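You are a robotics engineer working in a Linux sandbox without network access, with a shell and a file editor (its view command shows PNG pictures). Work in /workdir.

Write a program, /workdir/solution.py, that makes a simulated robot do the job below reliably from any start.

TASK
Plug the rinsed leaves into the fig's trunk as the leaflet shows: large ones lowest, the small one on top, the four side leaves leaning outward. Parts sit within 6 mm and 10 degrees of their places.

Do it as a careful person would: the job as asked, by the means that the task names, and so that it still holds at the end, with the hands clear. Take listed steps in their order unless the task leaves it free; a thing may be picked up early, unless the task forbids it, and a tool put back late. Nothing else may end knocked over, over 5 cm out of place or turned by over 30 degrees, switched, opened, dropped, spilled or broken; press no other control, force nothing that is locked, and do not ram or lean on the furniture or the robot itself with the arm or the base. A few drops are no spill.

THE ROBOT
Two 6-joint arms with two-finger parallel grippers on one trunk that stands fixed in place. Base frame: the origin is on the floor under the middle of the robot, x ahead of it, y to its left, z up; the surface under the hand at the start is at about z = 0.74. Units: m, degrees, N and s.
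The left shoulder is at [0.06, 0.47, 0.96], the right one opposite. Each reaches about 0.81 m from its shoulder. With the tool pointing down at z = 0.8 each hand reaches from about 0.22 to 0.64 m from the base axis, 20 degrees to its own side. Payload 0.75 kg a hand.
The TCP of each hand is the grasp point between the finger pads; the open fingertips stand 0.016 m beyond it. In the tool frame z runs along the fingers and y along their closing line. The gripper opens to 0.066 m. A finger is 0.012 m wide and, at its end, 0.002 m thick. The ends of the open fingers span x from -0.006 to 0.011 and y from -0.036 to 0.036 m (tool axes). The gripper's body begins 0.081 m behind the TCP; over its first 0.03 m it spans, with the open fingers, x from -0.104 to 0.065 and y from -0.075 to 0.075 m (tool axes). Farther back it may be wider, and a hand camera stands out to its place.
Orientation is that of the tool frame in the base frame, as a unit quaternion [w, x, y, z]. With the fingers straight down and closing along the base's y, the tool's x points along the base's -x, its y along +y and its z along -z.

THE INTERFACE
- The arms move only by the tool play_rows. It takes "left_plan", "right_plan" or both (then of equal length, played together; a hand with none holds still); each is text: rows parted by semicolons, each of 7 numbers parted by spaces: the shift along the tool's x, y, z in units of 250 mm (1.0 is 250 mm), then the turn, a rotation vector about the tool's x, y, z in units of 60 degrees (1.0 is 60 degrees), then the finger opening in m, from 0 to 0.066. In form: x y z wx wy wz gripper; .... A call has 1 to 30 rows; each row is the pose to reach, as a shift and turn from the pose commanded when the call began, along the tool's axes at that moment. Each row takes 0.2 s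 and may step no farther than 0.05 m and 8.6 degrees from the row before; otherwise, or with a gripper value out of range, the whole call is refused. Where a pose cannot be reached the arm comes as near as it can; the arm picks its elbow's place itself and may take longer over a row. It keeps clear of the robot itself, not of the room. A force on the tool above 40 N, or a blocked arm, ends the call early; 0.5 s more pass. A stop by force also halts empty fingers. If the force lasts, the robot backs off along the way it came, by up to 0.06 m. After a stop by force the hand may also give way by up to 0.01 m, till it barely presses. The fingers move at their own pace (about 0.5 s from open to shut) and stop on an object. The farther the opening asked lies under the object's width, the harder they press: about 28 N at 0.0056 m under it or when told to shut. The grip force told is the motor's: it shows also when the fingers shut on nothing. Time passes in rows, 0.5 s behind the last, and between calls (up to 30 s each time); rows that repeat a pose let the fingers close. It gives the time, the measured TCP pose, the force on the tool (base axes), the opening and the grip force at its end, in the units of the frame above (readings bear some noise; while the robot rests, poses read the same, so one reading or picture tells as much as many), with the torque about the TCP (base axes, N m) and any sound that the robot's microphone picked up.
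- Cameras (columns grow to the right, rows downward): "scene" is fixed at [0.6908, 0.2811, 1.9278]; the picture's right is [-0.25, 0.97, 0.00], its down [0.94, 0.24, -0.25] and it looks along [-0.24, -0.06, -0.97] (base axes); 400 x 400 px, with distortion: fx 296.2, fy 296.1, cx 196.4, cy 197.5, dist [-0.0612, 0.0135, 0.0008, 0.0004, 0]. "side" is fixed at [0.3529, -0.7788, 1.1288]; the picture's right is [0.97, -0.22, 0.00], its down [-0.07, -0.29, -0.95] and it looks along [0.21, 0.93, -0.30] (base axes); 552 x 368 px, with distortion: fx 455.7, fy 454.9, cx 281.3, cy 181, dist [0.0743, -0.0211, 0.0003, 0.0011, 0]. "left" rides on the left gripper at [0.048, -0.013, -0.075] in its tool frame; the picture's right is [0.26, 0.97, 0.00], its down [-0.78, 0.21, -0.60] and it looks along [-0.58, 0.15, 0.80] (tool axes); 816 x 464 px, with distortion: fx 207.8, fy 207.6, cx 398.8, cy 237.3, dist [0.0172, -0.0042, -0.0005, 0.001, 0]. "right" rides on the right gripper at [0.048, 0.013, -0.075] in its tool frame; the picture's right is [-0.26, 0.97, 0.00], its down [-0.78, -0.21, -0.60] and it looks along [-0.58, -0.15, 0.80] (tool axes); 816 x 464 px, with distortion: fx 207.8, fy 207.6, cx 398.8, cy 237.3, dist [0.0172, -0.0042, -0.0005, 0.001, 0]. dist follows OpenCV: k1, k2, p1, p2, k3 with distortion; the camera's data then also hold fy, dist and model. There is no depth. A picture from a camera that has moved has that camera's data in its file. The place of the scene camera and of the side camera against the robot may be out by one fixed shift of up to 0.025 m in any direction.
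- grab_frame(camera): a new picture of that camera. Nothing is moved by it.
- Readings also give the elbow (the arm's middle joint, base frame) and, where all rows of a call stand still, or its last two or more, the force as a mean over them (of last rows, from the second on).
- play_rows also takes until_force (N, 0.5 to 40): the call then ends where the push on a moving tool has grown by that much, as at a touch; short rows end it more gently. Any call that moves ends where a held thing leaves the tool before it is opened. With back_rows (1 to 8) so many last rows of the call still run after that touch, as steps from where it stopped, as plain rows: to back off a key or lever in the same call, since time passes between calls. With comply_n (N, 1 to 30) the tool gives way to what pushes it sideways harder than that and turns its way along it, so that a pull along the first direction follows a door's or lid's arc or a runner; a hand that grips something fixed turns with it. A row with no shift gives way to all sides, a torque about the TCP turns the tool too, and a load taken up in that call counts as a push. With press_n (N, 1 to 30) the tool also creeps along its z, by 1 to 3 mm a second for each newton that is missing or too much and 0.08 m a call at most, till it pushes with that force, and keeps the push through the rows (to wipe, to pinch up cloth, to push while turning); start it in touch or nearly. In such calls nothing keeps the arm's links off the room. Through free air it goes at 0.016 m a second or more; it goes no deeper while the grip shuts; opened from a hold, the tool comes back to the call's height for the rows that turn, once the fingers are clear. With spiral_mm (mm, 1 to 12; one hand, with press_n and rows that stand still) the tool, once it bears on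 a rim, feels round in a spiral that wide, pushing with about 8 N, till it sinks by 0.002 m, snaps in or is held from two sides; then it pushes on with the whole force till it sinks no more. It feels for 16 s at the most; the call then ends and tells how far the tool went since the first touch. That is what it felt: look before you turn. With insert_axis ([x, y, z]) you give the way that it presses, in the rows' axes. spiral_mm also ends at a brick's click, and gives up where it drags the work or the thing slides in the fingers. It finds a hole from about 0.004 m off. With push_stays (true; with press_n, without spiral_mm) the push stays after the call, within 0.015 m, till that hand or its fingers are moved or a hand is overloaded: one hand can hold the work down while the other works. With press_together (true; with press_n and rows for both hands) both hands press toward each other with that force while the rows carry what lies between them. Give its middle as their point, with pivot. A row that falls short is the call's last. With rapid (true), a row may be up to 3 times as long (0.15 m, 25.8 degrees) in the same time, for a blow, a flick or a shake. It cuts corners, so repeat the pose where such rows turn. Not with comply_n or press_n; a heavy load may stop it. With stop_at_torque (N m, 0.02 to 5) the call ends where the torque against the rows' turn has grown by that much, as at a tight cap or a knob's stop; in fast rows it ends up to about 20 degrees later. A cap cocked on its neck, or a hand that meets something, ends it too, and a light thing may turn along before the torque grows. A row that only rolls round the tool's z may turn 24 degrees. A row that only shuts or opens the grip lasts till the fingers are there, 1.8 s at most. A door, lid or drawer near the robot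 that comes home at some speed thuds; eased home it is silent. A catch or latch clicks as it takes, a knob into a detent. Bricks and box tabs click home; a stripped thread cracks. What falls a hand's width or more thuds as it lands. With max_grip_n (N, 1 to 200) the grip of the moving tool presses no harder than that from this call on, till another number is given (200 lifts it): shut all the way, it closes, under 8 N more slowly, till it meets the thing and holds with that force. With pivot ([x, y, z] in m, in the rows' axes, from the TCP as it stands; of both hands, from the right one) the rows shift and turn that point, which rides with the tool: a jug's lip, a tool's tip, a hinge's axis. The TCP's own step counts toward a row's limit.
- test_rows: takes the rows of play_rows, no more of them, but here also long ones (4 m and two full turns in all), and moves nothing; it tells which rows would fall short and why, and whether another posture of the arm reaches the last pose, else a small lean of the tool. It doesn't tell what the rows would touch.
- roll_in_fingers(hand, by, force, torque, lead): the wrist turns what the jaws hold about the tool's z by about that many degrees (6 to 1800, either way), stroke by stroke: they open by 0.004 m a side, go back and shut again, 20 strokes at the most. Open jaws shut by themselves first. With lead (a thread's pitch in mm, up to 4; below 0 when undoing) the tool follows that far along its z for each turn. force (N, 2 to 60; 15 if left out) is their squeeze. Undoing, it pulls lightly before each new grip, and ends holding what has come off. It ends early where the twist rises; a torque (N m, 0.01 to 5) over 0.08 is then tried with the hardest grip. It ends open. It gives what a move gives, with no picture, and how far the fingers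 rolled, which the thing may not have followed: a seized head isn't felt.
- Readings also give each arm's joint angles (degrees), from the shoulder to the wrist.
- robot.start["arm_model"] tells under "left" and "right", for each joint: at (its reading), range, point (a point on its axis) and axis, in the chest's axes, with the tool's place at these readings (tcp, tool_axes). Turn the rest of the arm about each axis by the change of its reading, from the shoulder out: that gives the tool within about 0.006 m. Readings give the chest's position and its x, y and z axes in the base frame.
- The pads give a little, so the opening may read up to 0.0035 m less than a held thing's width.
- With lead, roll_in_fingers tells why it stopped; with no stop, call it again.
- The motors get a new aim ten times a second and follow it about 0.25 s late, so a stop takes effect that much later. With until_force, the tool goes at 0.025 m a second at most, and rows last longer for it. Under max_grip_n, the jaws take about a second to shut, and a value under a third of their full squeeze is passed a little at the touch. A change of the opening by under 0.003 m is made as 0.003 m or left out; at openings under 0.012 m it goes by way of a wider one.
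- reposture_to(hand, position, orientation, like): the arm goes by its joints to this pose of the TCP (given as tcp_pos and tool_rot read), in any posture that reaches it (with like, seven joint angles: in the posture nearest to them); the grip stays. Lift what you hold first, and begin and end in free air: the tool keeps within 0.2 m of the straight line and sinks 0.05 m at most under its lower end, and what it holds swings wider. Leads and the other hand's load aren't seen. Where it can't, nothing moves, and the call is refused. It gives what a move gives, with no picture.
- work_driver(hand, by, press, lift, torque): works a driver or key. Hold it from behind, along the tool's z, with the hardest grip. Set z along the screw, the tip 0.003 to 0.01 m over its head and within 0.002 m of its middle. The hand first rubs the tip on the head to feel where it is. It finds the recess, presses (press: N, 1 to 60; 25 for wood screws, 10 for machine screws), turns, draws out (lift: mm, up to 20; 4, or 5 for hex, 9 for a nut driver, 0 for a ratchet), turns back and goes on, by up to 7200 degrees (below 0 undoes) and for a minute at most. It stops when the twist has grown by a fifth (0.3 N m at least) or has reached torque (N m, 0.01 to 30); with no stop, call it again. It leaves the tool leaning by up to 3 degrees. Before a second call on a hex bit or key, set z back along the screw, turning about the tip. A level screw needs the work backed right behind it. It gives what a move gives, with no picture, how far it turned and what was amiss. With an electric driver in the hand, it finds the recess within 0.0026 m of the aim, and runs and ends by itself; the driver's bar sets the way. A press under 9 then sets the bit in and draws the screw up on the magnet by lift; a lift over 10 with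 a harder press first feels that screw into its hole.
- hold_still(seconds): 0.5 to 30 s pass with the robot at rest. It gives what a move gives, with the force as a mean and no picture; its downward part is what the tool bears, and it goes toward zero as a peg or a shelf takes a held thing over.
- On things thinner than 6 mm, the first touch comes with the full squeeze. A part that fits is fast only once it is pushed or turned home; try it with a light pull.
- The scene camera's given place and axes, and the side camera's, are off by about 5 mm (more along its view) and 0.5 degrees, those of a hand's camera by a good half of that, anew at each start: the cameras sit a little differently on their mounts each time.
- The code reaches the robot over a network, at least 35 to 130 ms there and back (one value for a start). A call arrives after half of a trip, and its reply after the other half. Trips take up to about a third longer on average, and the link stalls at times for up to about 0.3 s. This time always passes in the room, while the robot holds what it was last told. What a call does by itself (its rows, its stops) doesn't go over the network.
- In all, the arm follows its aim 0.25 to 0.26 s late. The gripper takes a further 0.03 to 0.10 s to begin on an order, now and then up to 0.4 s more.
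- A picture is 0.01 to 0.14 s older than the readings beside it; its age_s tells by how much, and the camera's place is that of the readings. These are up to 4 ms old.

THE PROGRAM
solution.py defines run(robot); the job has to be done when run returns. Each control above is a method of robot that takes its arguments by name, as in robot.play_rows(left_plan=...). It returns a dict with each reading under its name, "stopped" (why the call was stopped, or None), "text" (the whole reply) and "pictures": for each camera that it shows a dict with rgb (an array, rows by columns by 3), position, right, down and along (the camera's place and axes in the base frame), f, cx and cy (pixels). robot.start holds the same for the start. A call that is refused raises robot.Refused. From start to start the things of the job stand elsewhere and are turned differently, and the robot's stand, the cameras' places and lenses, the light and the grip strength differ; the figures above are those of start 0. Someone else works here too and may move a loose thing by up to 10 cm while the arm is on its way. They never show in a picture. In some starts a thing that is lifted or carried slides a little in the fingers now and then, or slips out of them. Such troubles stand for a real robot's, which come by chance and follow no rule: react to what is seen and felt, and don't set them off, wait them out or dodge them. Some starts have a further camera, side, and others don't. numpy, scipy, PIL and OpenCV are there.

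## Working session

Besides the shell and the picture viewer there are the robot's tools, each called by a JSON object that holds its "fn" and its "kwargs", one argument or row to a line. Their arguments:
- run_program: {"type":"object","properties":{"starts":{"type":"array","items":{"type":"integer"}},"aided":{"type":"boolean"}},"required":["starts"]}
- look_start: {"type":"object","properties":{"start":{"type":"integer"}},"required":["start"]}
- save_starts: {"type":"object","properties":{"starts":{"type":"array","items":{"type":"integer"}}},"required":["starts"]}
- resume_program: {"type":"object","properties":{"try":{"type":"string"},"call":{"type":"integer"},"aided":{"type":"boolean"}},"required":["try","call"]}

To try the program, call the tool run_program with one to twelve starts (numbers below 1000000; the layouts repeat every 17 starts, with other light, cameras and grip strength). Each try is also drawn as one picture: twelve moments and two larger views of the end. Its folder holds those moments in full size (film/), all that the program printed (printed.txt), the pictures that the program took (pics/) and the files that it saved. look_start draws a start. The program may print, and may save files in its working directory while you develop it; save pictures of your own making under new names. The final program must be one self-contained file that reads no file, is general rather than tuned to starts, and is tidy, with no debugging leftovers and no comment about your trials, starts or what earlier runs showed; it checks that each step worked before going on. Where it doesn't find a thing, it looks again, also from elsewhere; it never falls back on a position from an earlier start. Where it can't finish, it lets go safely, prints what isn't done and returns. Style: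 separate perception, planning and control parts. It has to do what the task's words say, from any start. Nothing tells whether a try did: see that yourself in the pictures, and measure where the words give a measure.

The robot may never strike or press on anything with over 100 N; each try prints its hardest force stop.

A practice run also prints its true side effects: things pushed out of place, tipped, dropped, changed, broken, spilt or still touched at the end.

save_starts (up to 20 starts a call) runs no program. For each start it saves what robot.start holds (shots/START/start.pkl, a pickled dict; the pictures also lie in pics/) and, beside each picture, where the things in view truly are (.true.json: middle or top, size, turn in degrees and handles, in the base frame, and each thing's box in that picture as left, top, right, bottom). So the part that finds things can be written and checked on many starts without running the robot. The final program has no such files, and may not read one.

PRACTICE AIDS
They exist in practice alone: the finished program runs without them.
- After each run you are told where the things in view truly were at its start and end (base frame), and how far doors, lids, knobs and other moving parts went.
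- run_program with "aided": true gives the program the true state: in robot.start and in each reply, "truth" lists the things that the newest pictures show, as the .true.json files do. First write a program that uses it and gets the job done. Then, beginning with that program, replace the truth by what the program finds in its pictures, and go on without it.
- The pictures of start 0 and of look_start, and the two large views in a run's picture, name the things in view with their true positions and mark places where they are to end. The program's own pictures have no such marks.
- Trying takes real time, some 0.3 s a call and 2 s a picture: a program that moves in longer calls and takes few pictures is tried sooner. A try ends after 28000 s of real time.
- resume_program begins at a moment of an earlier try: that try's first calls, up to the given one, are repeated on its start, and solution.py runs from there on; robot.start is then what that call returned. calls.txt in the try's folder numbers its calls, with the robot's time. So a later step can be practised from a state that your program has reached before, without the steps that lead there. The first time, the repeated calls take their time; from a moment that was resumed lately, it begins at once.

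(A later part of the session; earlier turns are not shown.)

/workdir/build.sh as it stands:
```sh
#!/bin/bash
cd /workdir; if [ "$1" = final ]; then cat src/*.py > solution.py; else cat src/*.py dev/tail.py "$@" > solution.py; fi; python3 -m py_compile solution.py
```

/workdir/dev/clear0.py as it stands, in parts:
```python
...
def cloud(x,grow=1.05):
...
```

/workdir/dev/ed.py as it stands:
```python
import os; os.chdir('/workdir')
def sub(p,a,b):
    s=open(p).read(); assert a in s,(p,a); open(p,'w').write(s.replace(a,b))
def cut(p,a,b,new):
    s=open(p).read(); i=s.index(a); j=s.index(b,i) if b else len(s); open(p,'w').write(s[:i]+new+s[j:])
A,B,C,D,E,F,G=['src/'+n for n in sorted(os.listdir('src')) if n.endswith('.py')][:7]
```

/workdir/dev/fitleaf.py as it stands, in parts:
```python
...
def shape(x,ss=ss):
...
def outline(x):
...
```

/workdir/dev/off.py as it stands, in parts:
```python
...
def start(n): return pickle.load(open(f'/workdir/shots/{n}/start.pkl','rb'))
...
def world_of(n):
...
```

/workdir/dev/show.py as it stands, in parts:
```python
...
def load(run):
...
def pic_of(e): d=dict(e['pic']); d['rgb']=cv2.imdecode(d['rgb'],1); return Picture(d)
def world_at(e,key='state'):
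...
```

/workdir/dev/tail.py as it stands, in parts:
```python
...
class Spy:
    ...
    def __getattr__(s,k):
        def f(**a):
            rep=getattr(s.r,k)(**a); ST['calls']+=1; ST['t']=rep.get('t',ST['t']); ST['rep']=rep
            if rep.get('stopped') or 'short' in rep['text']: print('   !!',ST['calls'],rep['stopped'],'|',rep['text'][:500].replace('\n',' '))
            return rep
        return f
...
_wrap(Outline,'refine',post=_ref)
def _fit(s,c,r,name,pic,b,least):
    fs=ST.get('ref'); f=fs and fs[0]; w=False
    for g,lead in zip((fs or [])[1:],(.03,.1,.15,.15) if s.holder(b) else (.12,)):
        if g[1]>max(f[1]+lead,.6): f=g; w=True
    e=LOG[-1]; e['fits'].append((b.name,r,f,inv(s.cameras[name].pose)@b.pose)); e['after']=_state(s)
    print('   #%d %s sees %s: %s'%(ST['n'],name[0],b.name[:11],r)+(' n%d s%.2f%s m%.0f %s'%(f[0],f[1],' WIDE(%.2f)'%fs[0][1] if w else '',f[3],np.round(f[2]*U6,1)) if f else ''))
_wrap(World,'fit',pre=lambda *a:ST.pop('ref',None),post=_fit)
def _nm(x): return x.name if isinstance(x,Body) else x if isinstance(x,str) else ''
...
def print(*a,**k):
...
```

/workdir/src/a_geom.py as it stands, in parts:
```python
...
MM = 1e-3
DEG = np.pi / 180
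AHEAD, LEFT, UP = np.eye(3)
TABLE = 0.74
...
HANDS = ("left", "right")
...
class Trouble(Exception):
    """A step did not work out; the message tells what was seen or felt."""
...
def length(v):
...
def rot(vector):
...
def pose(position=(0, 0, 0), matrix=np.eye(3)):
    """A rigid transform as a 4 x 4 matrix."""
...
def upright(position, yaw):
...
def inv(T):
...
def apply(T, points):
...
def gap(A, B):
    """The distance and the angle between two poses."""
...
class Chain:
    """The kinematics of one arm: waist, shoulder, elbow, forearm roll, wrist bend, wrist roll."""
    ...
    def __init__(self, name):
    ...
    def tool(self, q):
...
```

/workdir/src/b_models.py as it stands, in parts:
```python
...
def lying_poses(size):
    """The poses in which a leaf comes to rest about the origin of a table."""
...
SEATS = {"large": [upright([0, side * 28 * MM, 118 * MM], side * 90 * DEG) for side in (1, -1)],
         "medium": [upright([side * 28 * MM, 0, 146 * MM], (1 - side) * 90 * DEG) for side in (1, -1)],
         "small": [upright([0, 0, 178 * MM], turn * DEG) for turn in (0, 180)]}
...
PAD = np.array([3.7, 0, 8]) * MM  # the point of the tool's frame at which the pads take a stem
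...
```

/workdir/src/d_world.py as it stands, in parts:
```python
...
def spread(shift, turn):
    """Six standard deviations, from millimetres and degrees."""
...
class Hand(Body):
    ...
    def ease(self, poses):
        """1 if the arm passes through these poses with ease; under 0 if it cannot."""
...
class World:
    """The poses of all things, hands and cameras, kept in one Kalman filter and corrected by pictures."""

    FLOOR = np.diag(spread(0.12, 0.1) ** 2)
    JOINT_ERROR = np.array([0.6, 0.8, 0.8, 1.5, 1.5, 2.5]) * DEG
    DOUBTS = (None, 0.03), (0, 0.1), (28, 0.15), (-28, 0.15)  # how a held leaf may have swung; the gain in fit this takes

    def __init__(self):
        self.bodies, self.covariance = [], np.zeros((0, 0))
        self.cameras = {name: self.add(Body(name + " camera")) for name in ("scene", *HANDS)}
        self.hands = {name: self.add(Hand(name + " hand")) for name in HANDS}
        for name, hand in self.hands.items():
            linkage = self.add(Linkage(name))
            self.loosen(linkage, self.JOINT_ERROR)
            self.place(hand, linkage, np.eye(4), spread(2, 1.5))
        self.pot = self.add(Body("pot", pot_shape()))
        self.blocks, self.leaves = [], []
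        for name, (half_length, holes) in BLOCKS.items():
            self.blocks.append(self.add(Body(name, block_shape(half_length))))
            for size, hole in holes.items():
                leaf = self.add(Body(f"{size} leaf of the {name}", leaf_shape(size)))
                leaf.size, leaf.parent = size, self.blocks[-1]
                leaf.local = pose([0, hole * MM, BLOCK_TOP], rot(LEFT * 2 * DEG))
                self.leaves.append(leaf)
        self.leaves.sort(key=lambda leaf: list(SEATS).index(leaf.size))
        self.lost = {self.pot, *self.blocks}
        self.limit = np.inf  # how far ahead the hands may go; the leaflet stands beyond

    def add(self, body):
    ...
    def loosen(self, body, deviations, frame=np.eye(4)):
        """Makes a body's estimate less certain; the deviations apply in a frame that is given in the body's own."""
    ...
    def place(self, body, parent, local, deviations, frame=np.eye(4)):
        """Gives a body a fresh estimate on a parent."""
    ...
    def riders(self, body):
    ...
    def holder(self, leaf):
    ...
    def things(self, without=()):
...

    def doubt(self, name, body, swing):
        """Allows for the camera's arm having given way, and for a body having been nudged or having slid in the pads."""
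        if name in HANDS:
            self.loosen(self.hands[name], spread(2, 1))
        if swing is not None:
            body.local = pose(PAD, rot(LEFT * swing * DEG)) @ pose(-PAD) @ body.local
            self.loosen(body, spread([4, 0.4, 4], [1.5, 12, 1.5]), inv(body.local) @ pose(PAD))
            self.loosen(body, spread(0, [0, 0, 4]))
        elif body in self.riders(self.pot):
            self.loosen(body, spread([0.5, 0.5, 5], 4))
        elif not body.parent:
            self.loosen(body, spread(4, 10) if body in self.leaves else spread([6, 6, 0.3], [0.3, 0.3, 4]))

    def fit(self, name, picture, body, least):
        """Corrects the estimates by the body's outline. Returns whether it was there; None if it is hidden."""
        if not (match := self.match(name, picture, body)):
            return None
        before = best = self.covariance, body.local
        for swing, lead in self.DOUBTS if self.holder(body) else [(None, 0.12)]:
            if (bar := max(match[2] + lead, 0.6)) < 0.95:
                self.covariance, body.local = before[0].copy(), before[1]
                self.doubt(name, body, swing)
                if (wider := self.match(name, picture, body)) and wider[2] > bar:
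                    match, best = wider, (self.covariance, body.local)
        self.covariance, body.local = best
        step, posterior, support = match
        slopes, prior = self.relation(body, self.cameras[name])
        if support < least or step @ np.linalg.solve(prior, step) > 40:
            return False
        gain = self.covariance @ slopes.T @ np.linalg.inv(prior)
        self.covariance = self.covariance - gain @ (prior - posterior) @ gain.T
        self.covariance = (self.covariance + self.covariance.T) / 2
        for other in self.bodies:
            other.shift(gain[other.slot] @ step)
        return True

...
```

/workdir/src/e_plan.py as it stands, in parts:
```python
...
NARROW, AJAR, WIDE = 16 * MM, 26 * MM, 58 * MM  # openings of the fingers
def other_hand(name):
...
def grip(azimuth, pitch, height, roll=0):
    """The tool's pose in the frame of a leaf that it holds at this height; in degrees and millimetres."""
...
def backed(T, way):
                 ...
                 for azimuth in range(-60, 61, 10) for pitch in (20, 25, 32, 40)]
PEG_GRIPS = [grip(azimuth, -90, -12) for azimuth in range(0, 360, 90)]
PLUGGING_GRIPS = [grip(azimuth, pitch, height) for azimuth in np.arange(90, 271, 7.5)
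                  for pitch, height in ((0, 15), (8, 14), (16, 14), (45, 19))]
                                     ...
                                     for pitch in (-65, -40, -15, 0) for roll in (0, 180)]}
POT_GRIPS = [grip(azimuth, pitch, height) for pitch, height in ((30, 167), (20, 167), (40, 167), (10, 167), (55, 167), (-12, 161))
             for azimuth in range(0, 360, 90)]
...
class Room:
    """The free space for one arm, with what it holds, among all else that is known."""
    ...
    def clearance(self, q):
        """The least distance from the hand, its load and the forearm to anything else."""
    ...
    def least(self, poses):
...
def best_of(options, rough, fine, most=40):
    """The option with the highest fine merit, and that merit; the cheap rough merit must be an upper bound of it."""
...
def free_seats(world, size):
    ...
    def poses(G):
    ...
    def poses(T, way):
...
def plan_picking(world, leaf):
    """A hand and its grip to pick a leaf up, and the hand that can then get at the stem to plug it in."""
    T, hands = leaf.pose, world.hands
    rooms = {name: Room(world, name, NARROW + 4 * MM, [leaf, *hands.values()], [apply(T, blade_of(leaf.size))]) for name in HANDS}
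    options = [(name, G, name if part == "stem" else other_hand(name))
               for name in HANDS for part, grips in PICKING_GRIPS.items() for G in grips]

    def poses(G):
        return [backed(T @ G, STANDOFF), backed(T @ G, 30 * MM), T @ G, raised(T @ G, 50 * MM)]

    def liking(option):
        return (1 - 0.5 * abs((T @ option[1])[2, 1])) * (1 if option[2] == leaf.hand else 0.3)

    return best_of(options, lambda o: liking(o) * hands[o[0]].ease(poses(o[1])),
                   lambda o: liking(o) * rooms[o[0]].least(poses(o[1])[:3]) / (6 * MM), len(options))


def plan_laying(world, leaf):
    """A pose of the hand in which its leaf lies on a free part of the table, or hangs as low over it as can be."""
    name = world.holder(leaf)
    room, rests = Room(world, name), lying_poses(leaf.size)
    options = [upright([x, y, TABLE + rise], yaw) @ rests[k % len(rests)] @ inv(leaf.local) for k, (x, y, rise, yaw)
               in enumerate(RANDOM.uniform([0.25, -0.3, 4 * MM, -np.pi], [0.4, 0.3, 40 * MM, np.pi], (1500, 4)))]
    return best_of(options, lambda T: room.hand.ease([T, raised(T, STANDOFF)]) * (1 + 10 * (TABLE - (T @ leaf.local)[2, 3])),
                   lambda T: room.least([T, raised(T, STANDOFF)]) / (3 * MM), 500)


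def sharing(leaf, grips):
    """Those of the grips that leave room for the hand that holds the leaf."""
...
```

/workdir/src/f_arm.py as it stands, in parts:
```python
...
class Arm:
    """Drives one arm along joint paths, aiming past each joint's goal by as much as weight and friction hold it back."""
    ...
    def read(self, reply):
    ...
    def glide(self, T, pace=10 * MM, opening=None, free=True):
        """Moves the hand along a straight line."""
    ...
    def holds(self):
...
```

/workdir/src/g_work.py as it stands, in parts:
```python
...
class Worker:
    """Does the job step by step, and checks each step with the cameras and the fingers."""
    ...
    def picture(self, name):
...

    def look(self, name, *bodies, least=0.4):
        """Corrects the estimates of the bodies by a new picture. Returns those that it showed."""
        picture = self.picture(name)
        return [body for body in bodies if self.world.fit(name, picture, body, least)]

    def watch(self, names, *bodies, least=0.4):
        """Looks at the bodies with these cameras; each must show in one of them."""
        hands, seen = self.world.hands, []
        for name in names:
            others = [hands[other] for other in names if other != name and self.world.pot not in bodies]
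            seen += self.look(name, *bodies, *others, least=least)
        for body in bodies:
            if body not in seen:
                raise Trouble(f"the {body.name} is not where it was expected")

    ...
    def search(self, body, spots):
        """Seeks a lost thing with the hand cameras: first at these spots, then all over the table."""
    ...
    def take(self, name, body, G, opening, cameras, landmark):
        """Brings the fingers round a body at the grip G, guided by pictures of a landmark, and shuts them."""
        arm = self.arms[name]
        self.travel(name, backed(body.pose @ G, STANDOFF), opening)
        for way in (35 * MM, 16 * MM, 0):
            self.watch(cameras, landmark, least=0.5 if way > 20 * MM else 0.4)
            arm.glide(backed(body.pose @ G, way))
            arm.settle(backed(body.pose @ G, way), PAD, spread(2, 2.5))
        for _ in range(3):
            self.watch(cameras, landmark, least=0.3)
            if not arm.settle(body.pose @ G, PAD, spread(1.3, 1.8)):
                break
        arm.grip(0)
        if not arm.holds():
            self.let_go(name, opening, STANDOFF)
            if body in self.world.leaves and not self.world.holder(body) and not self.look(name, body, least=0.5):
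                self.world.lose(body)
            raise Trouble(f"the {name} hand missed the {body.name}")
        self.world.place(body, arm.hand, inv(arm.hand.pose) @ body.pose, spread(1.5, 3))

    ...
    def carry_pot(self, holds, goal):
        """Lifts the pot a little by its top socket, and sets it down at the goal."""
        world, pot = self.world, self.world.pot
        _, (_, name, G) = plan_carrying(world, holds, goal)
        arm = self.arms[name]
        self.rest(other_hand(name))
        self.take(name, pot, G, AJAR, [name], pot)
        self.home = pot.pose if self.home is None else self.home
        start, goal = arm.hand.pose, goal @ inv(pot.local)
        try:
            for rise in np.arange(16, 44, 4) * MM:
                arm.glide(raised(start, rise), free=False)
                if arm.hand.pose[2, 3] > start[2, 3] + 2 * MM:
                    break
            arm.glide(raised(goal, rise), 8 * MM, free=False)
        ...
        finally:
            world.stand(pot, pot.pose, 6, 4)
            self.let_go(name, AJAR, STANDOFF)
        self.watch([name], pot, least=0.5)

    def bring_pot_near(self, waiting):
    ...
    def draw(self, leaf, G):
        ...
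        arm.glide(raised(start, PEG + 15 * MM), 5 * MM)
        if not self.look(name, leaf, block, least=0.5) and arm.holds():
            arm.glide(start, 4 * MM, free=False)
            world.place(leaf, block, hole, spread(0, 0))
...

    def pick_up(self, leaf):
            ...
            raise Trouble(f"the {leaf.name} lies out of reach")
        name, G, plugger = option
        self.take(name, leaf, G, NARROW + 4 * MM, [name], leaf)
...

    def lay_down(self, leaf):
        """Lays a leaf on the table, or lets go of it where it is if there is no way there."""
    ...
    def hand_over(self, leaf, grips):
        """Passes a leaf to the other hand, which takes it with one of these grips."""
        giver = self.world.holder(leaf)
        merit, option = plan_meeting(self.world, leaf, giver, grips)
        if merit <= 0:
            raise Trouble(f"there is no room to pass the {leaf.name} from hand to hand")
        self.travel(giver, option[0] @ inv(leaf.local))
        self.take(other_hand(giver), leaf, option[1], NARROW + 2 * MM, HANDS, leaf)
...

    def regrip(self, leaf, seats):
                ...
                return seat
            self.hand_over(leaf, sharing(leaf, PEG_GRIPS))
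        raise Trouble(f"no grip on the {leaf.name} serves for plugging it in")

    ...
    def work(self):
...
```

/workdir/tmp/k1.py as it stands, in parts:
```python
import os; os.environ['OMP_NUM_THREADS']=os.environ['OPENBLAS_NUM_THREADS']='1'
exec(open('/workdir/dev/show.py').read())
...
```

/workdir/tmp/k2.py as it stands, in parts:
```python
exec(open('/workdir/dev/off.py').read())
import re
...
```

View /workdir/tmp/a.png

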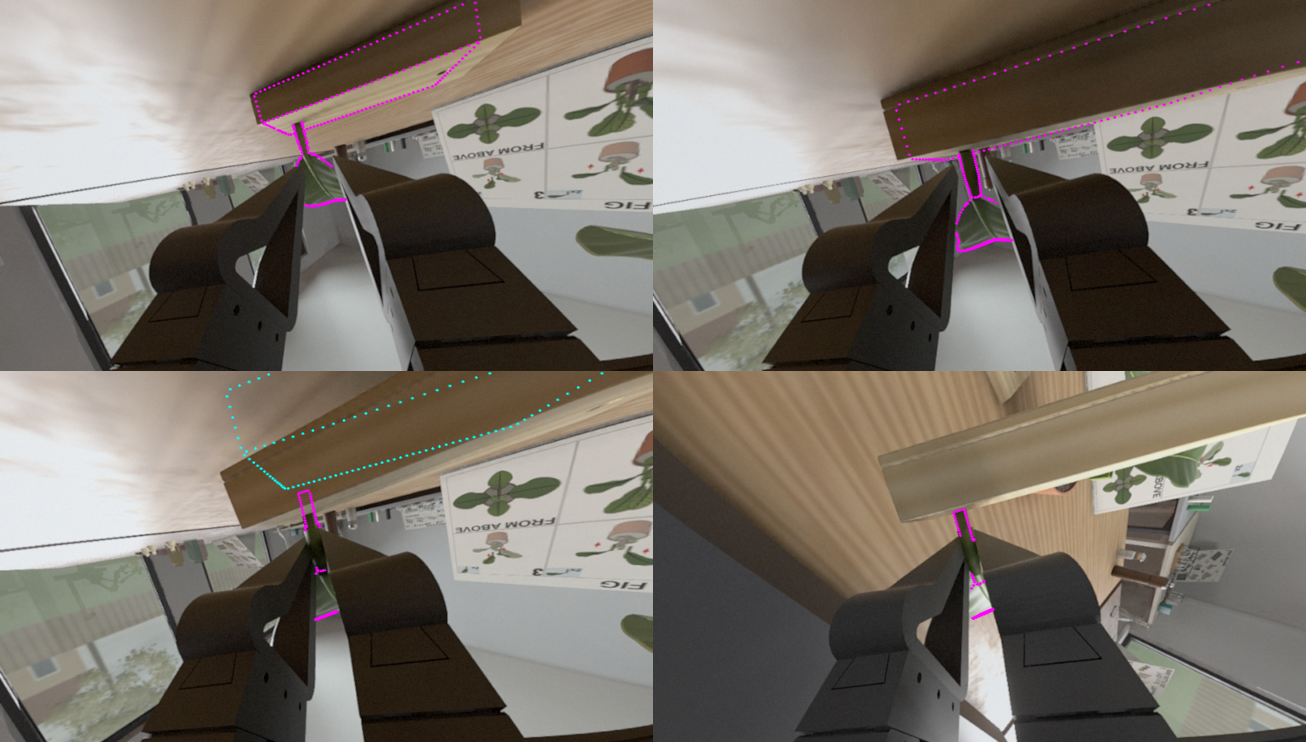

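```bash
cd /workdir; cat > tmp/k3.py <<'E'
exec(open('/workdir/dev/show.py').read())
import re
for r,n in (('28:39',17),('28:43',16),('28:43',301),('27:35',81)):
    D=load(r); L={e['n']:e for e in D['log']}; W,by=world_at(L[n],'after'); W.limit=.76
    a,b=r.split(':'); ls=open('/workdir/runs/%03d_start%s/trace.txt'%(int(a),b)).read().split('#%d '%n)[-1]; l=[x for x in ls.split('\n') if 'left the tool' in x][0]; h=re.search(r'\((\w+) hand',l)[1]
    p=re.search(h+r'_tcp_pos: (\[.*?\])',l); q=re.search(h+r'_joint angles: (\[.*?\])',l)
    print(r,n,h,'from',W.hands[h].pose[:3,3],'at',p and p[1],'F',re.search(h+r'_ft_force: (\[.*?\])',l)[1] if p else '', 'clear',q and Room(W,h,without=[W.hands[other_hand(h)]]).clearance(np.delete(eval(q[1]),2)*DEG))
    print('   found at',[ (e['n'],np.round(world_at(e,'after')[1][f[0]].pose[:3,3],3)) for e in D['log'] if e['n']>n and e['n']<n+6 for f in e['fits'] if 'leaf' in f[0] and f[1]][:1])
lag=[]
for f in sorted(glob.glob('/workdir/runs/02[45]*/log.pkl')):
    for name,c,path,q,aim,free in pickle.load(open(f,'rb'))['moves']:
        if free: ch=Chain(name); lag.append(np.array(gap(ch.tool(q),ch.tool(path[-1])))/[MM,DEG])
lag=np.array(lag); print(len(lag),np.percentile(lag,[50,99,99.9,100],axis=0).T, np.sort(lag[:,0])[-8:])
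E
python3 tmp/k3.py; cat runs/02[245]*/trace.txt runs/028*/trace.txt | awk '/^\[/{d=($0~/ draw /);g=0} d&&/grip/{g=1} d&&g&&/sees .* block:/{print $6,$8,$7}' | sort | awk '{print $1, substr($2,1,4)}' | uniq -c
```

```text
28:39 17 left from [0.46 0.1  0.82] at [0.4457, 0.0897, 0.8638] F [-0.8, 1.7, -0.1] clear 0.02974371194604887
   found at [(20, array([0.42, 0.09, 0.75]))]
28:43 16 left from [0.6  0.15 0.81] at [0.5362, 0.1501, 0.8554] F [-2.8, 1.0, 0.5] clear 0.04
   found at [(19, array([0.51, 0.16, 0.76]))]
28:43 301 right from [ 0.35 -0.06  0.95] at [0.2949, -0.06, 0.9793] F [-1.2, -0.2, -0.5] clear None
   found at [(304, array([ 0.31, -0.05,  0.75]))]
27:35 81 left from [ 0.45 -0.06  0.83] at [0.3991, -0.0906, 0.841] F [-0.6, -0.1, 0.3] clear 0.03082281262827108
   found at [(84, array([ 0.43, -0.08,  0.78]))]
4379 [[ 1.28  4.92  8.32 12.73]
 [ 0.27  0.89  1.6   2.04]] [ 6.91  7.54  8.19  8.39  9.8  10.59 12.58 12.73]
      1 False s0.0
      2 True s0.5
      3 True s0.6
     43 True s0.7
     46 True s0.8
     28 True s0.9
     18 True s1.0
```

```bash
cd /workdir; cat > tmp/k4.py <<'E'
import os; os.environ['OMP_NUM_THREADS']=os.environ['OPENBLAS_NUM_THREADS']='1'
exec(open('/workdir/dev/off.py').read())
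if len(sys.argv)>1: exec(open(sys.argv[1]).read())
def job(n):
    W=world_of(n); W.limit=.75; rg=np.random.default_rng(n); W.pot.local=upright([.49,-.03,TABLE],rg.uniform(-.3,.5)); out=[]
    for k,leaf in enumerate(W.leaves):
        W.place(leaf,None,np.eye(4),spread(1,1))
        obs=np.vstack([apply(b.pose,b.shape.cloud[::3]) for b in W.things([leaf,*W.hands.values()])])
        for _ in range(7):
            while True:
                j=rg.choice([0,1,2,2]); c=[rg.uniform(.22,.62),rg.uniform(-.3,.3)]; T=upright([*c,TABLE],rg.uniform(-3.14,3.14))@lying_poses(leaf.size)[j]; P=apply(T,leaf.shape.cloud[::6])
                if P[:,0].min()>.16 and length(P[:,None]-obs[length(obs[:,:2]-c)<.1]).min(initial=1)>.005: break
            leaf.local=T; t=time.time(); m,o=plan_picking(W,leaf); out.append((*c,j==2,list(SEATS).index(leaf.size),m>0,bool(m>0 and o[2]==leaf.hand),time.time()-t))
        W.place(leaf,W.pot,free_seats(W,leaf.size)[0],spread(1,1))
    return out
import multiprocessing as mp
X=np.array(sum(mp.Pool(2).map(job,range(8)),[]),float)
print('all',X[:,4:].mean(0))
for a,b in((.22,.3),(.3,.38),(.38,.46),(.46,.54),(.54,.62)):
    s=(X[:,0]>a)&(X[:,0]<b); print(a,b,'back',X[s&(X[:,2]==1),4:6].mean(0),'arched',X[s&(X[:,2]==0),4:6].mean(0),s.sum())
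for k in range(3): s=X[:,3]==k; print('size',k,'back',X[s&(X[:,2]==1),4:6].mean(0),'arched',X[s&(X[:,2]==0),4:6].mean(0))
E
timeout 570 python3 tmp/k4.py
```

```text
all [0.87 0.67 0.08]
0.22 0.3 back [0.93 0.82] arched [0.96 0.56] 69
0.3 0.38 back [0.94 0.88] arched [0.97 0.78] 80
0.38 0.46 back [0.92 0.75] arched [0.95 0.5 ] 44
0.46 0.54 back [1.   0.83] arched [0.69 0.44] 22
0.54 0.62 back [0.76 0.55] arched [0.61 0.39] 65
size 0 back [0.89 0.81] arched [0.84 0.52]
size 1 back [1.   0.84] arched [0.88 0.61]
size 2 back [0.69 0.54] arched [0.73 0.47]
```

```bash
cd /workdir; cat > tmp/x1.py <<'E'
PICKING_GRIPS = {"stem": [backed(grip(azimuth, pitch, 15, roll), way * MM) for azimuth in range(0, 360, 15) for pitch in (-15, 0, 20, 40, 55)
                          for roll in (0, 180) for way in (0, 3)],
                 "peg": [backed(grip(azimuth, pitch, -11, roll), way * MM) for azimuth in range(0, 360, 90)
                                     for pitch in (-90, -65, -40, -15, 0, 20) for roll in (0, 180) for way in (0, 3)]}
E
timeout 280 python3 tmp/k4.py tmp/x1.py;  cat > tmp/x2.py <<'E'
exec(open('/workdir/tmp/x1.py').read())
PICKING_GRIPS = {k:[G@pose(PAD,rot(AHEAD*a*DEG))@pose(-PAD) for G in v for a in (0,15,-15)] for k,v in PICKING_GRIPS.items()}
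E
timeout 280 python3 tmp/k4.py tmp/x2.py
```

```text
all [0.93 0.74 0.2 ]
0.22 0.3 back [0.98 0.91] arched [0.96 0.68] 69
0.3 0.38 back [0.96 0.92] arched [1.   0.84] 80
0.38 0.46 back [0.96 0.75] arched [0.95 0.55] 44
0.46 0.54 back [1.   0.83] arched [0.94 0.69] 22
0.54 0.62 back [0.83 0.59] arched [0.81 0.47] 65
size 0 back [0.94 0.84] arched [0.88 0.6 ]
size 1 back [1.   0.89] arched [0.94 0.71]
size 2 back [0.81 0.62] arched [0.97 0.6 ]
all [0.96 0.8  0.53]
0.22 0.3 back [1.   0.95] arched [0.96 0.76] 69
0.3 0.38 back [1.   0.98] arched [1.   0.88] 80
0.38 0.46 back [1.   0.79] arched [1.  0.6] 44
0.46 0.54 back [1.   0.83] arched [1.   0.69] 22
0.54 0.62 back [0.9  0.76] arched [0.83 0.5 ] 65
size 0 back [0.97 0.89] arched [0.94 0.66]
size 1 back [1.   0.95] arched [0.94 0.76]
size 2 back [0.96 0.77] arched [0.97 0.6 ]
```

```bash
cd /workdir; cat > tmp/e.py <<'E'
exec(open('dev/ed.py').read())
cut(D,'    def doubt(self','        step, posterior, support = match','''    def doubts(self, body, afar):
        """What may have befallen a body unseen: its new pose and deviations, and the gain in fit that makes this credible."""
        T, own = body.local, np.eye(4)
        if self.holder(body):
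            yield T, [], 0.03
            for swing in (0, 28, -28):
                slid = pose(PAD, rot(LEFT * swing * DEG)) @ pose(-PAD) @ T
                play = [(spread([4, 0.4, 4], [1.5, 12, 1.5]), inv(slid) @ pose(PAD)), (spread(0, [0, 0, 4]), own)]
                yield slid, play, 0.15 if swing else 0.1
        elif body.parent is self.pot:
            yield T, [(spread([0.5, 0.5, 5], 4), own)], 0.12
        elif body.parent:
            yield T, [], 0.12
        elif body in self.leaves:
            yield T, [(spread(4, 10), own)], 0.12
        else:
            for shift, turn, lead in [(6, 4, 0.06), (25, 8, 0.06)] if afar else [(6, 4, 0.12)]:
                yield T, [(spread([shift, shift, 0.3], [0.3, 0.3, turn]), own)], lead

    def fit(self, name, picture, body, least, afar=False):
        """Corrects the estimates by the body's outline. Returns whether it was there; None if it is hidden."""
        if not (match := self.match(name, picture, body)):
            return None
        covariance, best = self.covariance, (self.covariance, body.local)
        for local, play, lead in list(self.doubts(body, afar)):
            if (bar := max(match[2] + lead, 0.6)) < 0.95:
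                self.covariance, body.local = covariance.copy(), local
                for deviations, frame in play:
                    self.loosen(body, deviations, frame)
                if name in HANDS:
                    self.loosen(self.hands[name], spread(2, 1))
                if (wider := self.match(name, picture, body)) and wider[2] > bar:
                    match, best = wider, (self.covariance, body.local)
        self.covariance, body.local = best
''')
cut(D,'    DOUBTS =','\n    def __init__(self):\n        self.bodies','')
E
python3 tmp/e.py; cat > tmp/k5.py <<'E'
import os; os.environ['OMP_NUM_THREADS']=os.environ['OPENBLAS_NUM_THREADS']='1'
exec(open('/workdir/dev/show.py').read())
import re
def job(r):
    a,b=r.split(':'); tr=open('/workdir/runs/%03d_start%s/trace.txt'%(int(a),b)).read(); L={e['n']:e for e in load(r)['log']}; rg=np.random.default_rng(int(b)); out=[]
    for m in re.finditer(r'travel \w+\n(?: \[.*\n)*   #(\d+) [lr] sees (pot|long block|short block)',tr):
        e=L[int(m[1])]; p=pic_of(e); Wt,bt=world_at(e,'after'); true=inv(Wt.cameras[e['name']].pose)@bt[m[2]].pose; pt=apply(inv(bt[m[2]].pose),apply(Wt.hands[e['name']].pose,UP*.07))
        for d in (0,rg.uniform(.008,.025),rg.uniform(.025,.05),rg.uniform(.05,.1)):
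            an=rg.uniform(0,6.3); yaw=rg.normal()*min(d*3,.15); row=[m[2]=='pot',d]
            for afar in (False,True):
                W,by=world_at(e); B=by[m[2]]; B.local=pose([d*np.cos(an),d*np.sin(an),0])@B.local@upright([0,0,0],yaw)
                ok=W.fit(e['name'],p,B,LEAST,afar); T=inv(W.cameras[e['name']].pose)@B.pose; err=length(apply(T,pt)-apply(true,pt))
                row+=[0 if not ok else 1 if err<.005 else 2]
            out.append(row)
    return out
LEAST=float(sys.argv[1])
import multiprocessing as mp
X=np.array(sum(mp.Pool(2).map(job,['25:%d'%k for k in (29,30,31,32,33,42)]),[]),float)
for pot in (0,1):
  for a,b in((-1,.001),(.001,.025),(.025,.05),(.05,.1)):
    s=X[(X[:,0]==pot)&(X[:,1]>a)&(X[:,1]<b)]; print('pot' if pot else 'block',b,'rej/ok/wrong old',np.bincount(s[:,2].astype(int),minlength=3),'new',np.bincount(s[:,3].astype(int),minlength=3))
E
timeout 570 python3 tmp/k5.py .5
```

```text
block 0.001 rej/ok/wrong old [ 0 30  0] new [ 0 30  0]
block 0.025 rej/ok/wrong old [ 0 29  1] new [ 0 30  0]
block 0.05 rej/ok/wrong old [ 7 15  8] new [ 2 26  2]
block 0.1 rej/ok/wrong old [29  0  1] new [13 16  1]
pot 0.001 rej/ok/wrong old [ 0 46  0] new [ 0 46  0]
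pot 0.025 rej/ok/wrong old [ 0 45  1] new [ 0 46  0]
pot 0.05 rej/ok/wrong old [13 29  4] new [ 0 44  2]
pot 0.1 rej/ok/wrong old [45  1  0] new [22 19  5]
```

```bash
cd /workdir; sed -i 's/ok=W.fit(e\[.name.\],p,B,LEAST,afar);/T0=B.pose; ok=W.fit(e["name"],p,B,LEAST,afar) and (not afar or gap(T0,B.pose)[0]<.02);/' tmp/k5.py; timeout 570 python3 tmp/k5.py .5; cat runs/02[4-8]*/trace.txt | grep -A1 -E 'travel' | grep -E 'sees (pot|long block|short block)' | grep -o ' s[01]\.[0-9]' | sort | uniq -c
```

```text
block 0.001 rej/ok/wrong old [ 0 30  0] new [ 0 30  0]
block 0.025 rej/ok/wrong old [ 0 29  1] new [ 1 29  0]
block 0.05 rej/ok/wrong old [ 7 15  8] new [17 12  1]
block 0.1 rej/ok/wrong old [29  0  1] new [30  0  0]
pot 0.001 rej/ok/wrong old [ 0 46  0] new [ 0 46  0]
pot 0.025 rej/ok/wrong old [ 0 45  1] new [ 3 43  0]
pot 0.05 rej/ok/wrong old [13 29  4] new [21 24  1]
pot 0.1 rej/ok/wrong old [45  1  0] new [44  0  2]
      2  s0.1
      1  s0.2
      1  s0.3
      8  s0.6
     21  s0.7
    105  s0.8
    181  s0.9
```

```bash
cd /workdir; cat > tmp/e.py <<'E'
exec(open('dev/ed.py').read())
sub(D,'''    def fit(self, name, picture, body, least, afar=False):
        """Corrects the estimates by the body's outline. Returns whether it was there; None if it is hidden."""
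        if not (match := self.match(name, picture, body)):
            return None
        covariance, best = self.covariance, (self.covariance, body.local)
''','''    def fit(self, name, picture, body, least=0.4, afar=False):
        """Corrects the estimates by the body's outline. Returns whether it was there; None if it is hidden.

        A camera that comes from afar also reckons with the body having been moved in the meantime.
        """
        if not (match := self.match(name, picture, body)):
            return None
        expected, leeway = body.pose, 18 * MM + np.sqrt(np.trace(self.covariance[body.slot, body.slot][:2, :2]))
        covariance, best = self.covariance, (self.covariance, body.local)
''')
sub(D,'''            other.shift(gain[other.slot] @ step)
        return True''','''            other.shift(gain[other.slot] @ step)
        return bool(not afar or body.parent or gap(expected, body.pose)[0] < leeway)''')
sub(G,'def look(self, name, *bodies, least=0.4):','def look(self, name, *bodies, **terms):')
sub(G,'self.world.fit(name, picture, body, least)]','self.world.fit(name, picture, body, **terms)]')
sub(G,'def watch(self, names, *bodies, least=0.4):','def watch(self, names, *bodies, **terms):')
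sub(G,'*others, least=least)','*others, **terms)')
sub(G,'''            self.watch(cameras, landmark, least=0.5 if way > 20 * MM else 0.4)''','''            self.watch(cameras, landmark, least=0.5 if way > 20 * MM else 0.4, afar=way > 20 * MM)''')
sub(G,'''            self.watch([name], pot, least=0.5)
            self.look(name, leaf)''','''            self.watch([name], pot, least=0.5, afar=way > 0)
            self.look(name, leaf)''')
sub(G,'''            self.watch([name], pot, least=0.5)
            arm.glide(backed(pot.pose @ held''','''            self.watch([name], pot, least=0.5, afar=distance > 20 * MM)
            arm.glide(backed(pot.pose @ held''')
sub(G,'''        if not self.look(name, leaf, block, least=0.5) and arm.holds():
''','''        picture = self.picture(name)
        world.fit(name, picture, leaf)
        if world.fit(name, picture, block) is False and arm.holds():
''')
sub(F,'''        if free:
''','''        if free:
            if np.greater(gap(self.chain.tool(last), self.chain.tool(self.q)), (18 * MM, 4 * DEG)).any():
                raise Trouble(f"the {self.name} arm is being held back")
''')
cut(E,'PEG_GRIPS =','PLUGGING_GRIPS','''PEG_GRIPS = [[grip(azimuth, -90, height) for azimuth in range(0, 360, 90)] for height in (-12, -15.5)]  # deep, shallow
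''')
cut(E,'PICKING_GRIPS =','POT_GRIPS','''PICKING_GRIPS = {"stem": [grip(azimuth, pitch, 15, roll) for azimuth in range(0, 360, 15)
                          for pitch in (-15, 0, 20, 40, 55) for roll in (0, 180)],
                 "peg": [grip(azimuth, pitch, -11, roll) for azimuth in range(0, 360, 90)
                         for pitch in (-90, -65, -40, -15, 0, 20) for roll in (0, 180)]}
''')
sub(E,'''    options = [(name, G, name if part == "stem" else other_hand(name))
               for name in HANDS for part, grips in PICKING_GRIPS.items() for G in grips]
''','''    options = [(merit, name, backed(G, way), name if part == "stem" else other_hand(name)) for name in HANDS
               for part, grips in PICKING_GRIPS.items() for G in grips for merit, way in ((1, 0), (0.6, 3 * MM))]
''')
cut(E,'    def liking(option):','def plan_laying','''    def liking(merit, name, G, plugger):
        return merit * (1 - 0.5 * abs((T @ G)[2, 1])) * (1 if plugger == leaf.hand else 0.3)

    return best_of(options, lambda o: liking(*o) * hands[o[1]].ease(poses(o[2])),
                   lambda o: liking(*o) * rooms[o[1]].least(poses(o[2])[:3]) / (6 * MM), len(options))


''')
sub(G,'name, G, plugger = option','_, name, G, plugger = option')
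sub(G,'self.hand_over(leaf, sharing(leaf, PEG_GRIPS))','self.hand_over(leaf, sharing(leaf, PEG_GRIPS[0]) or sharing(leaf, PEG_GRIPS[1]))')
sub(G,'''        giver = self.world.holder(leaf)
        merit''','''        giver = self.world.holder(leaf)
        if not grips:
            self.lay_down(leaf)
            raise Trouble(f"the grip on the {leaf.name} left no room for the other hand")
        merit''')
T='dev/tail.py'
sub(T,'def _fit(s,c,r,name,pic,b,least):','def _fit(s,c,r,name,pic,b,least=.4,afar=False):')
sub(T,"(.03,.1,.15,.15) if s.holder(b) else (.12,)","[x[2] for x in s.doubts(b,afar)]")
sub(T,"pre=lambda *a:ST.pop('ref',None)","pre=lambda *a,**k:ST.pop('ref',None)")
sub(T,"rep['text'][:500].replace('\\n',' ')","re.sub(r'\\w+_(tool_rot|ft_torque|elbow|grip_force): .*','',rep['text']).replace('\\n',' ')[:900]")
E
python3 tmp/e.py; cat > dev/tr3.py <<'E'
def trial(w):
    W=w.world; rg=np.random.default_rng(int(w.robot.start['left_tcp_pos'][0]*1e4)); done=set(); f=Arm.follow; cnt={}
    def follow(s,path,pace,opening=None,free=True):
        r=W.riders(s.hand)
        if r and s.holds() and r[0] not in done and pace>20*MM and (d:=gap(s.chain.tool(s.q),s.chain.tool(path[0]))[0])>.04:
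            k=cnt[r[0]]=cnt.get(r[0],rg.integers(0,3 if r[0].size!='small' else 2)+1)-1
            if k<=0:
                done.add(r[0]); sh=min(1,rg.uniform(.04,.12)/d); f(s,[s.q+(path[0]-s.q)*sh],pace,opening,free)
                print('DROP',r[0].name,np.round(r[0].pose[:3,3],3)); s.grip(AJAR); s.grip(0); raise Trouble('slipped out')
        f(s,path,pace,opening,free)
    Arm.follow=follow; Worker.MOST_TRIES=6
    w.work()
E
./build.sh dev/tr3.py; grep -n "sharing(leaf" src/g_work.py | cut -c1-160; python3 tmp/k4.py | head -1
```

```text
277:                wanted = [(merit, G) for merit, G in plugging_grips(leaf.size) if sharing(leaf, [G])]
279:                self.hand_over(leaf, [option[2]] if merit > 0 else sharing(leaf, [G for _, G in DRAWING_GRIPS]))
284:            self.hand_over(leaf, sharing(leaf, PEG_GRIPS[0]) or sharing(leaf, PEG_GRIPS[1]))multiprocessing.pool.RemoteTraceback: 
"""
Traceback (most recent call last):
  File "/workdir/tmp/k4.py", line 13, in job
    leaf.local=T; t=time.time(); m,o=plan_picking(W,leaf); out.append((*c,j==2,list(SEATS).index(leaf.size),m>0,bool(m>0 and o[2]==leaf.hand),time.time()-t))
                                                                                                                ~~~~^^^^^^^^^^^^^^^^^^^^^^^^^
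ValueError: The truth value of an array with more than one element is ambiguous. Use a.any() or a.all()
"""

The above exception was the direct cause of the following exception:

Traceback (most recent call last):
  File "/workdir/tmp/k4.py", line 17, in <module>
    X=np.array(sum(mp.Pool(2).map(job,range(8)),[]),float)
                   ~~~~~~~~~~~~~~^^^^^^^^^^^^^^
ValueError: The truth value of an array with more than one element is ambiguous. Use a.any() or a.all()
```

{"fn": "run_program", "kwargs": {
  "starts": [44,45,46,47]
}}

```text
start 44: the program ran to its end; ended at 1507 s after 923 calls; force stops 0; side effects: none; picture: runs/029_start44/film.png
truly, at the start (base frame, m): potted fig trunk middle [0.602, -0.083, 0.829], turned -124.0 degrees; medium fig leaf middle [0.493, 0.327, 0.8], turned -14.0 degrees; small fig leaf middle [0.446, 0.23, 0.801], turned -14.0 degrees; large fig leaf middle [0.464, 0.118, 0.795], turned -14.0 degrees; large fig leaf middle [0.538, -0.266, 0.795], turned 7.0 degrees; medium fig leaf middle [0.53, -0.373, 0.8], turned 7.0 degrees; drying block middle [0.432, 0.234, 0.751], turned -104.0 degrees; drying block middle [0.486, -0.325, 0.751], turned -83.0 degrees
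truly, at the end (base frame, m): potted fig trunk middle [0.582, -0.083, 0.829], turned -124.0 degrees; medium fig leaf middle [0.527, -0.048, 0.923], turned 146.0 degrees; small fig leaf middle [0.569, -0.077, 0.957], turned 146.0 degrees; large fig leaf middle [0.629, -0.011, 0.891], turned 55.0 degrees; large fig leaf middle [0.532, -0.154, 0.891], turned -124.0 degrees; medium fig leaf middle [0.637, -0.119, 0.923], turned -34.0 degrees; drying block middle [0.432, 0.233, 0.751], turned -104.0 degrees; drying block middle [0.485, -0.326, 0.751], turned -82.0 degrees
#40 DROP large leaf of the long block [ 0.37 -0.01  1.03]
#40 Trying again: slipped out.
#43 Trying again: the grip on the large leaf of the long block no longer serves.
#44 Trying again: the grip on the large leaf of the long block left no room for the other hand.
#51 Trying again: the large leaf of the long block is not where it was expected.
#121 DROP large leaf of the short block [ 0.31 -0.03  0.91]
#121 Trying again: slipped out.
#182 DROP medium leaf of the long block [ 0.3  -0.05  0.97]
#182 Trying again: slipped out.
#243 DROP medium leaf of the short block [ 0.28 -0.05  1.02]
#243 Trying again: slipped out.
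#253 Trying again: the grip on the medium leaf of the short block left no room for the other hand.
#324 DROP small leaf of the long block [ 0.27 -0.01  1.02]
#324 Trying again: slipped out.
#377 undone [] back True [22.  0.] END calls 923 pics 377 t 1507.0 real 1768 cpu 179

start 45: the program ran to its end; ended at 1184 s after 773 calls; force stops 0; side effects: none; picture: runs/029_start45/film.png
truly, at the start (base frame, m): potted fig trunk middle [0.583, -0.018, 0.829], turned -104.0 degrees; medium fig leaf middle [0.486, 0.242, 0.8], turned -27.0 degrees; small fig leaf middle [0.418, 0.159, 0.801], turned -27.0 degrees; large fig leaf middle [0.411, 0.045, 0.795], turned -27.0 degrees; large fig leaf middle [0.499, -0.191, 0.795], turned -11.0 degrees; medium fig leaf middle [0.458, -0.29, 0.8], turned -11.0 degrees; drying block middle [0.432, -0.231, 0.751], turned -101.0 degrees; drying block middle [0.405, 0.165, 0.751], turned -117.0 degrees
truly, at the end (base frame, m): potted fig trunk middle [0.577, -0.007, 0.829], turned -104.0 degrees; medium fig leaf middle [0.513, 0.011, 0.923], turned 166.0 degrees; small fig leaf middle [0.563, -0.002, 0.957], turned 166.0 degrees; large fig leaf middle [0.597, 0.077, 0.891], turned 76.0 degrees; large fig leaf middle [0.555, -0.091, 0.891], turned -104.0 degrees; medium fig leaf middle [0.641, -0.022, 0.923], turned -14.0 degrees; drying block middle [0.405, 0.165, 0.751], turned -116.0 degrees; drying block middle [0.432, -0.231, 0.751], turned -101.0 degrees
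#41 DROP large leaf of the long block [0.46 0.04 1.01]
#41 Trying again: slipped out.
#46 Trying again: the grip on the large leaf of the long block no longer serves.
#47 Trying again: the grip on the large leaf of the long block left no room for the other hand.
#115 DROP large leaf of the short block [ 0.4  -0.12  0.87]
#115 Trying again: slipped out.
#120 Trying again: the large leaf of the short block is not where it was expected.
#176 DROP medium leaf of the long block [0.48 0.25 0.85]
#176 Trying again: slipped out.
#230 DROP medium leaf of the short block [ 0.41 -0.19  0.82]
#230 Trying again: slipped out.
#310 undone [] back True [9. 0.] END calls 773 pics 310 t 1184.1 real 1404 cpu 142

start 46: the program ran to its end; ended at 1304 s after 739 calls; force stops 0; side effects: fig medium a is still touched; picture: runs/029_start46/film.png
truly, at the start (base frame, m): potted fig trunk middle [0.628, -0.093, 0.829], turned -60.0 degrees; medium fig leaf middle [0.518, 0.262, 0.8], turned -6.0 degrees; small fig leaf middle [0.483, 0.16, 0.801], turned -6.0 degrees; large fig leaf middle [0.515, 0.051, 0.795], turned -6.0 degrees; large fig leaf middle [0.48, -0.252, 0.795], turned -33.0 degrees; medium fig leaf middle [0.405, -0.328, 0.8], turned -33.0 degrees; drying block middle [0.469, 0.162, 0.751], turned -96.0 degrees; drying block middle [0.403, -0.264, 0.751], turned -123.0 degrees
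truly, at the end (base frame, m): potted fig trunk middle [0.619, -0.091, 0.829], turned -61.0 degrees; medium fig leaf middle [0.171, 0.064, 0.749], turned 127.0 degrees; small fig leaf middle [0.326, 0.126, 0.754], turned -115.0 degrees; large fig leaf middle [0.401, 0.048, 0.759], turned 14.0 degrees; large fig leaf middle [0.575, -0.017, 0.891], turned 119.0 degrees; medium fig leaf middle [0.362, -0.076, 0.769], turned -148.0 degrees; drying block middle [0.402, -0.265, 0.751], turned -123.0 degrees; drying block middle [0.476, 0.161, 0.751], turned -98.0 degrees
#37 DROP large leaf of the long block [ 0.37 -0.02  0.89]
#37 Trying again: slipped out.
#41 Trying again: the large leaf of the long block is not where it was expected.
#44 Trying again: the large leaf of the long block lies out of reach.
#48 Trying again: the large leaf of the long block is not where it was expected.
#51 Trying again: the large leaf of the long block lies out of reach.
#55 Trying again: the large leaf of the long block is not where it was expected.
#62 DROP large leaf of the short block [ 0.42 -0.19  0.82]
#62 Trying again: slipped out.
#117 Trying again: there is no free way back for the right arm.
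#128 DROP medium leaf of the long block [0.31 0.06 1.  ]
#128 Trying again: slipped out.
#135 Trying again: the medium leaf of the long block lies out of reach.
#138 Trying again: the left arm was stopped: it fell short.
#144 Trying again: the medium leaf of the long block lies out of reach.
#148 Trying again: the left arm was stopped: it fell short.
#177 DROP medium leaf of the short block [ 0.32 -0.02  1.02]
#177 Trying again: slipped out.
#181 Trying again: the medium leaf of the short block is not where it was expected.
#185 Trying again: the medium leaf of the short block is not where it was expected.
#202 Trying again: the left arm is being held back.
#205 Trying again: the medium leaf of the short block is not where it was expected.
#208 Trying again: the long block is not where it was expected.
#214 DROP small leaf of the long block [0.51 0.08 0.87]
#214 Trying again: slipped out.
#230 Trying again: the small leaf of the long block is not where it was expected.
#233 Trying again: the small leaf of the long block is not where it was expected.
#236 Trying again: the small leaf of the long block is not where it was expected.
#249 undone ['large leaf of the long block', 'medium leaf of the long block', 'medium leaf of the short block', 'small leaf of the long block'] back True [4. 1.] END calls 739 pics 249 t 1303.7 real 1512 cpu 159

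start 47: the program ran to its end; ended at 1149 s after 701 calls; force stops 0; side effects: fig medium b is still touched; picture: runs/029_start47/film.png
truly, at the start (base frame, m): potted fig trunk middle [0.642, -0.076, 0.829], turned -97.0 degrees; medium fig leaf middle [0.512, 0.307, 0.8], turned -7.0 degrees; small fig leaf middle [0.475, 0.206, 0.801], turned -7.0 degrees; large fig leaf middle [0.505, 0.096, 0.795], turned -7.0 degrees; large fig leaf middle [0.587, -0.256, 0.795], turned 10.0 degrees; medium fig leaf middle [0.584, -0.363, 0.8], turned 10.0 degrees; drying block middle [0.461, 0.208, 0.751], turned -97.0 degrees; drying block middle [0.538, -0.318, 0.751], turned -80.0 degrees
truly, at the end (base frame, m): potted fig trunk middle [0.623, -0.046, 0.829], turned -79.0 degrees; medium fig leaf middle [0.688, -0.033, 0.923], turned 11.0 degrees; small fig leaf middle [0.585, 0.204, 0.744], turned -20.0 degrees; large fig leaf middle [0.607, 0.038, 0.891], turned 101.0 degrees; large fig leaf middle [0.758, -0.137, 0.757], turned -48.0 degrees; medium fig leaf middle [0.216, 0.042, 0.769], turned -42.0 degrees; drying block middle [0.46, 0.209, 0.751], turned -98.0 degrees; drying block middle [0.539, -0.318, 0.751], turned -81.0 degrees
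#17 DROP large leaf of the long block [0.44 0.06 0.85]
#17 Trying again: slipped out.
#23 Trying again: the large leaf of the long block is not where it was expected.
#85 DROP large leaf of the short block [ 0.55 -0.28  0.86]
#85 Trying again: slipped out.
#88 Trying again: the large leaf of the short block lies out of reach.
#91 Trying again: the large leaf of the short block lies out of reach.
#94 Trying again: the large leaf of the short block lies out of reach.
#97 Trying again: the large leaf of the short block lies out of reach.
#100 Trying again: the large leaf of the short block lies out of reach.
#121 DROP medium leaf of the long block [0.29 0.04 0.91]
#121 Trying again: slipped out.
#187 DROP medium leaf of the short block [ 0.33 -0.    0.97]
#187 Trying again: slipped out.
#193 Trying again: the right arm was stopped: it fell short.
#195 Trying again: the right arm was stopped: it fell short.
#197 Trying again: the right arm was stopped: stopped in row 1 (right hand): the arm was blocked (hand on something outside); the commanded pose is now the measured one.
#200 Trying again: the right arm was stopped: it fell short.
#203 Trying again: the medium leaf of the short block lies out of reach.
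#210 DROP small leaf of the long block [0.48 0.19 0.83]
#210 Trying again: slipped out.
#213 Trying again: the small leaf of the long block lies out of reach.
#216 Trying again: the small leaf of the long block lies out of reach.
#219 Trying again: the small leaf of the long block lies out of reach.
#224 Trying again: the left arm was stopped: it fell short.
#228 Trying again: the small leaf of the long block is not where it was expected.
#234 Trying again: the right arm was stopped: stopped in row 19 (right hand): the held thing left the tool; the commanded pose is now the measured one.
#239 Trying again: the right arm was stopped: stopped in row 14 (right hand): the held thing left the tool; the commanded pose is now the measured one.
#241 undone ['large leaf of the short block', 'medium leaf of the short block', 'small leaf of the long block'] back True [24. 17.] END calls 701 pics 241 t 1149.3 real 1244 cpu 136
```

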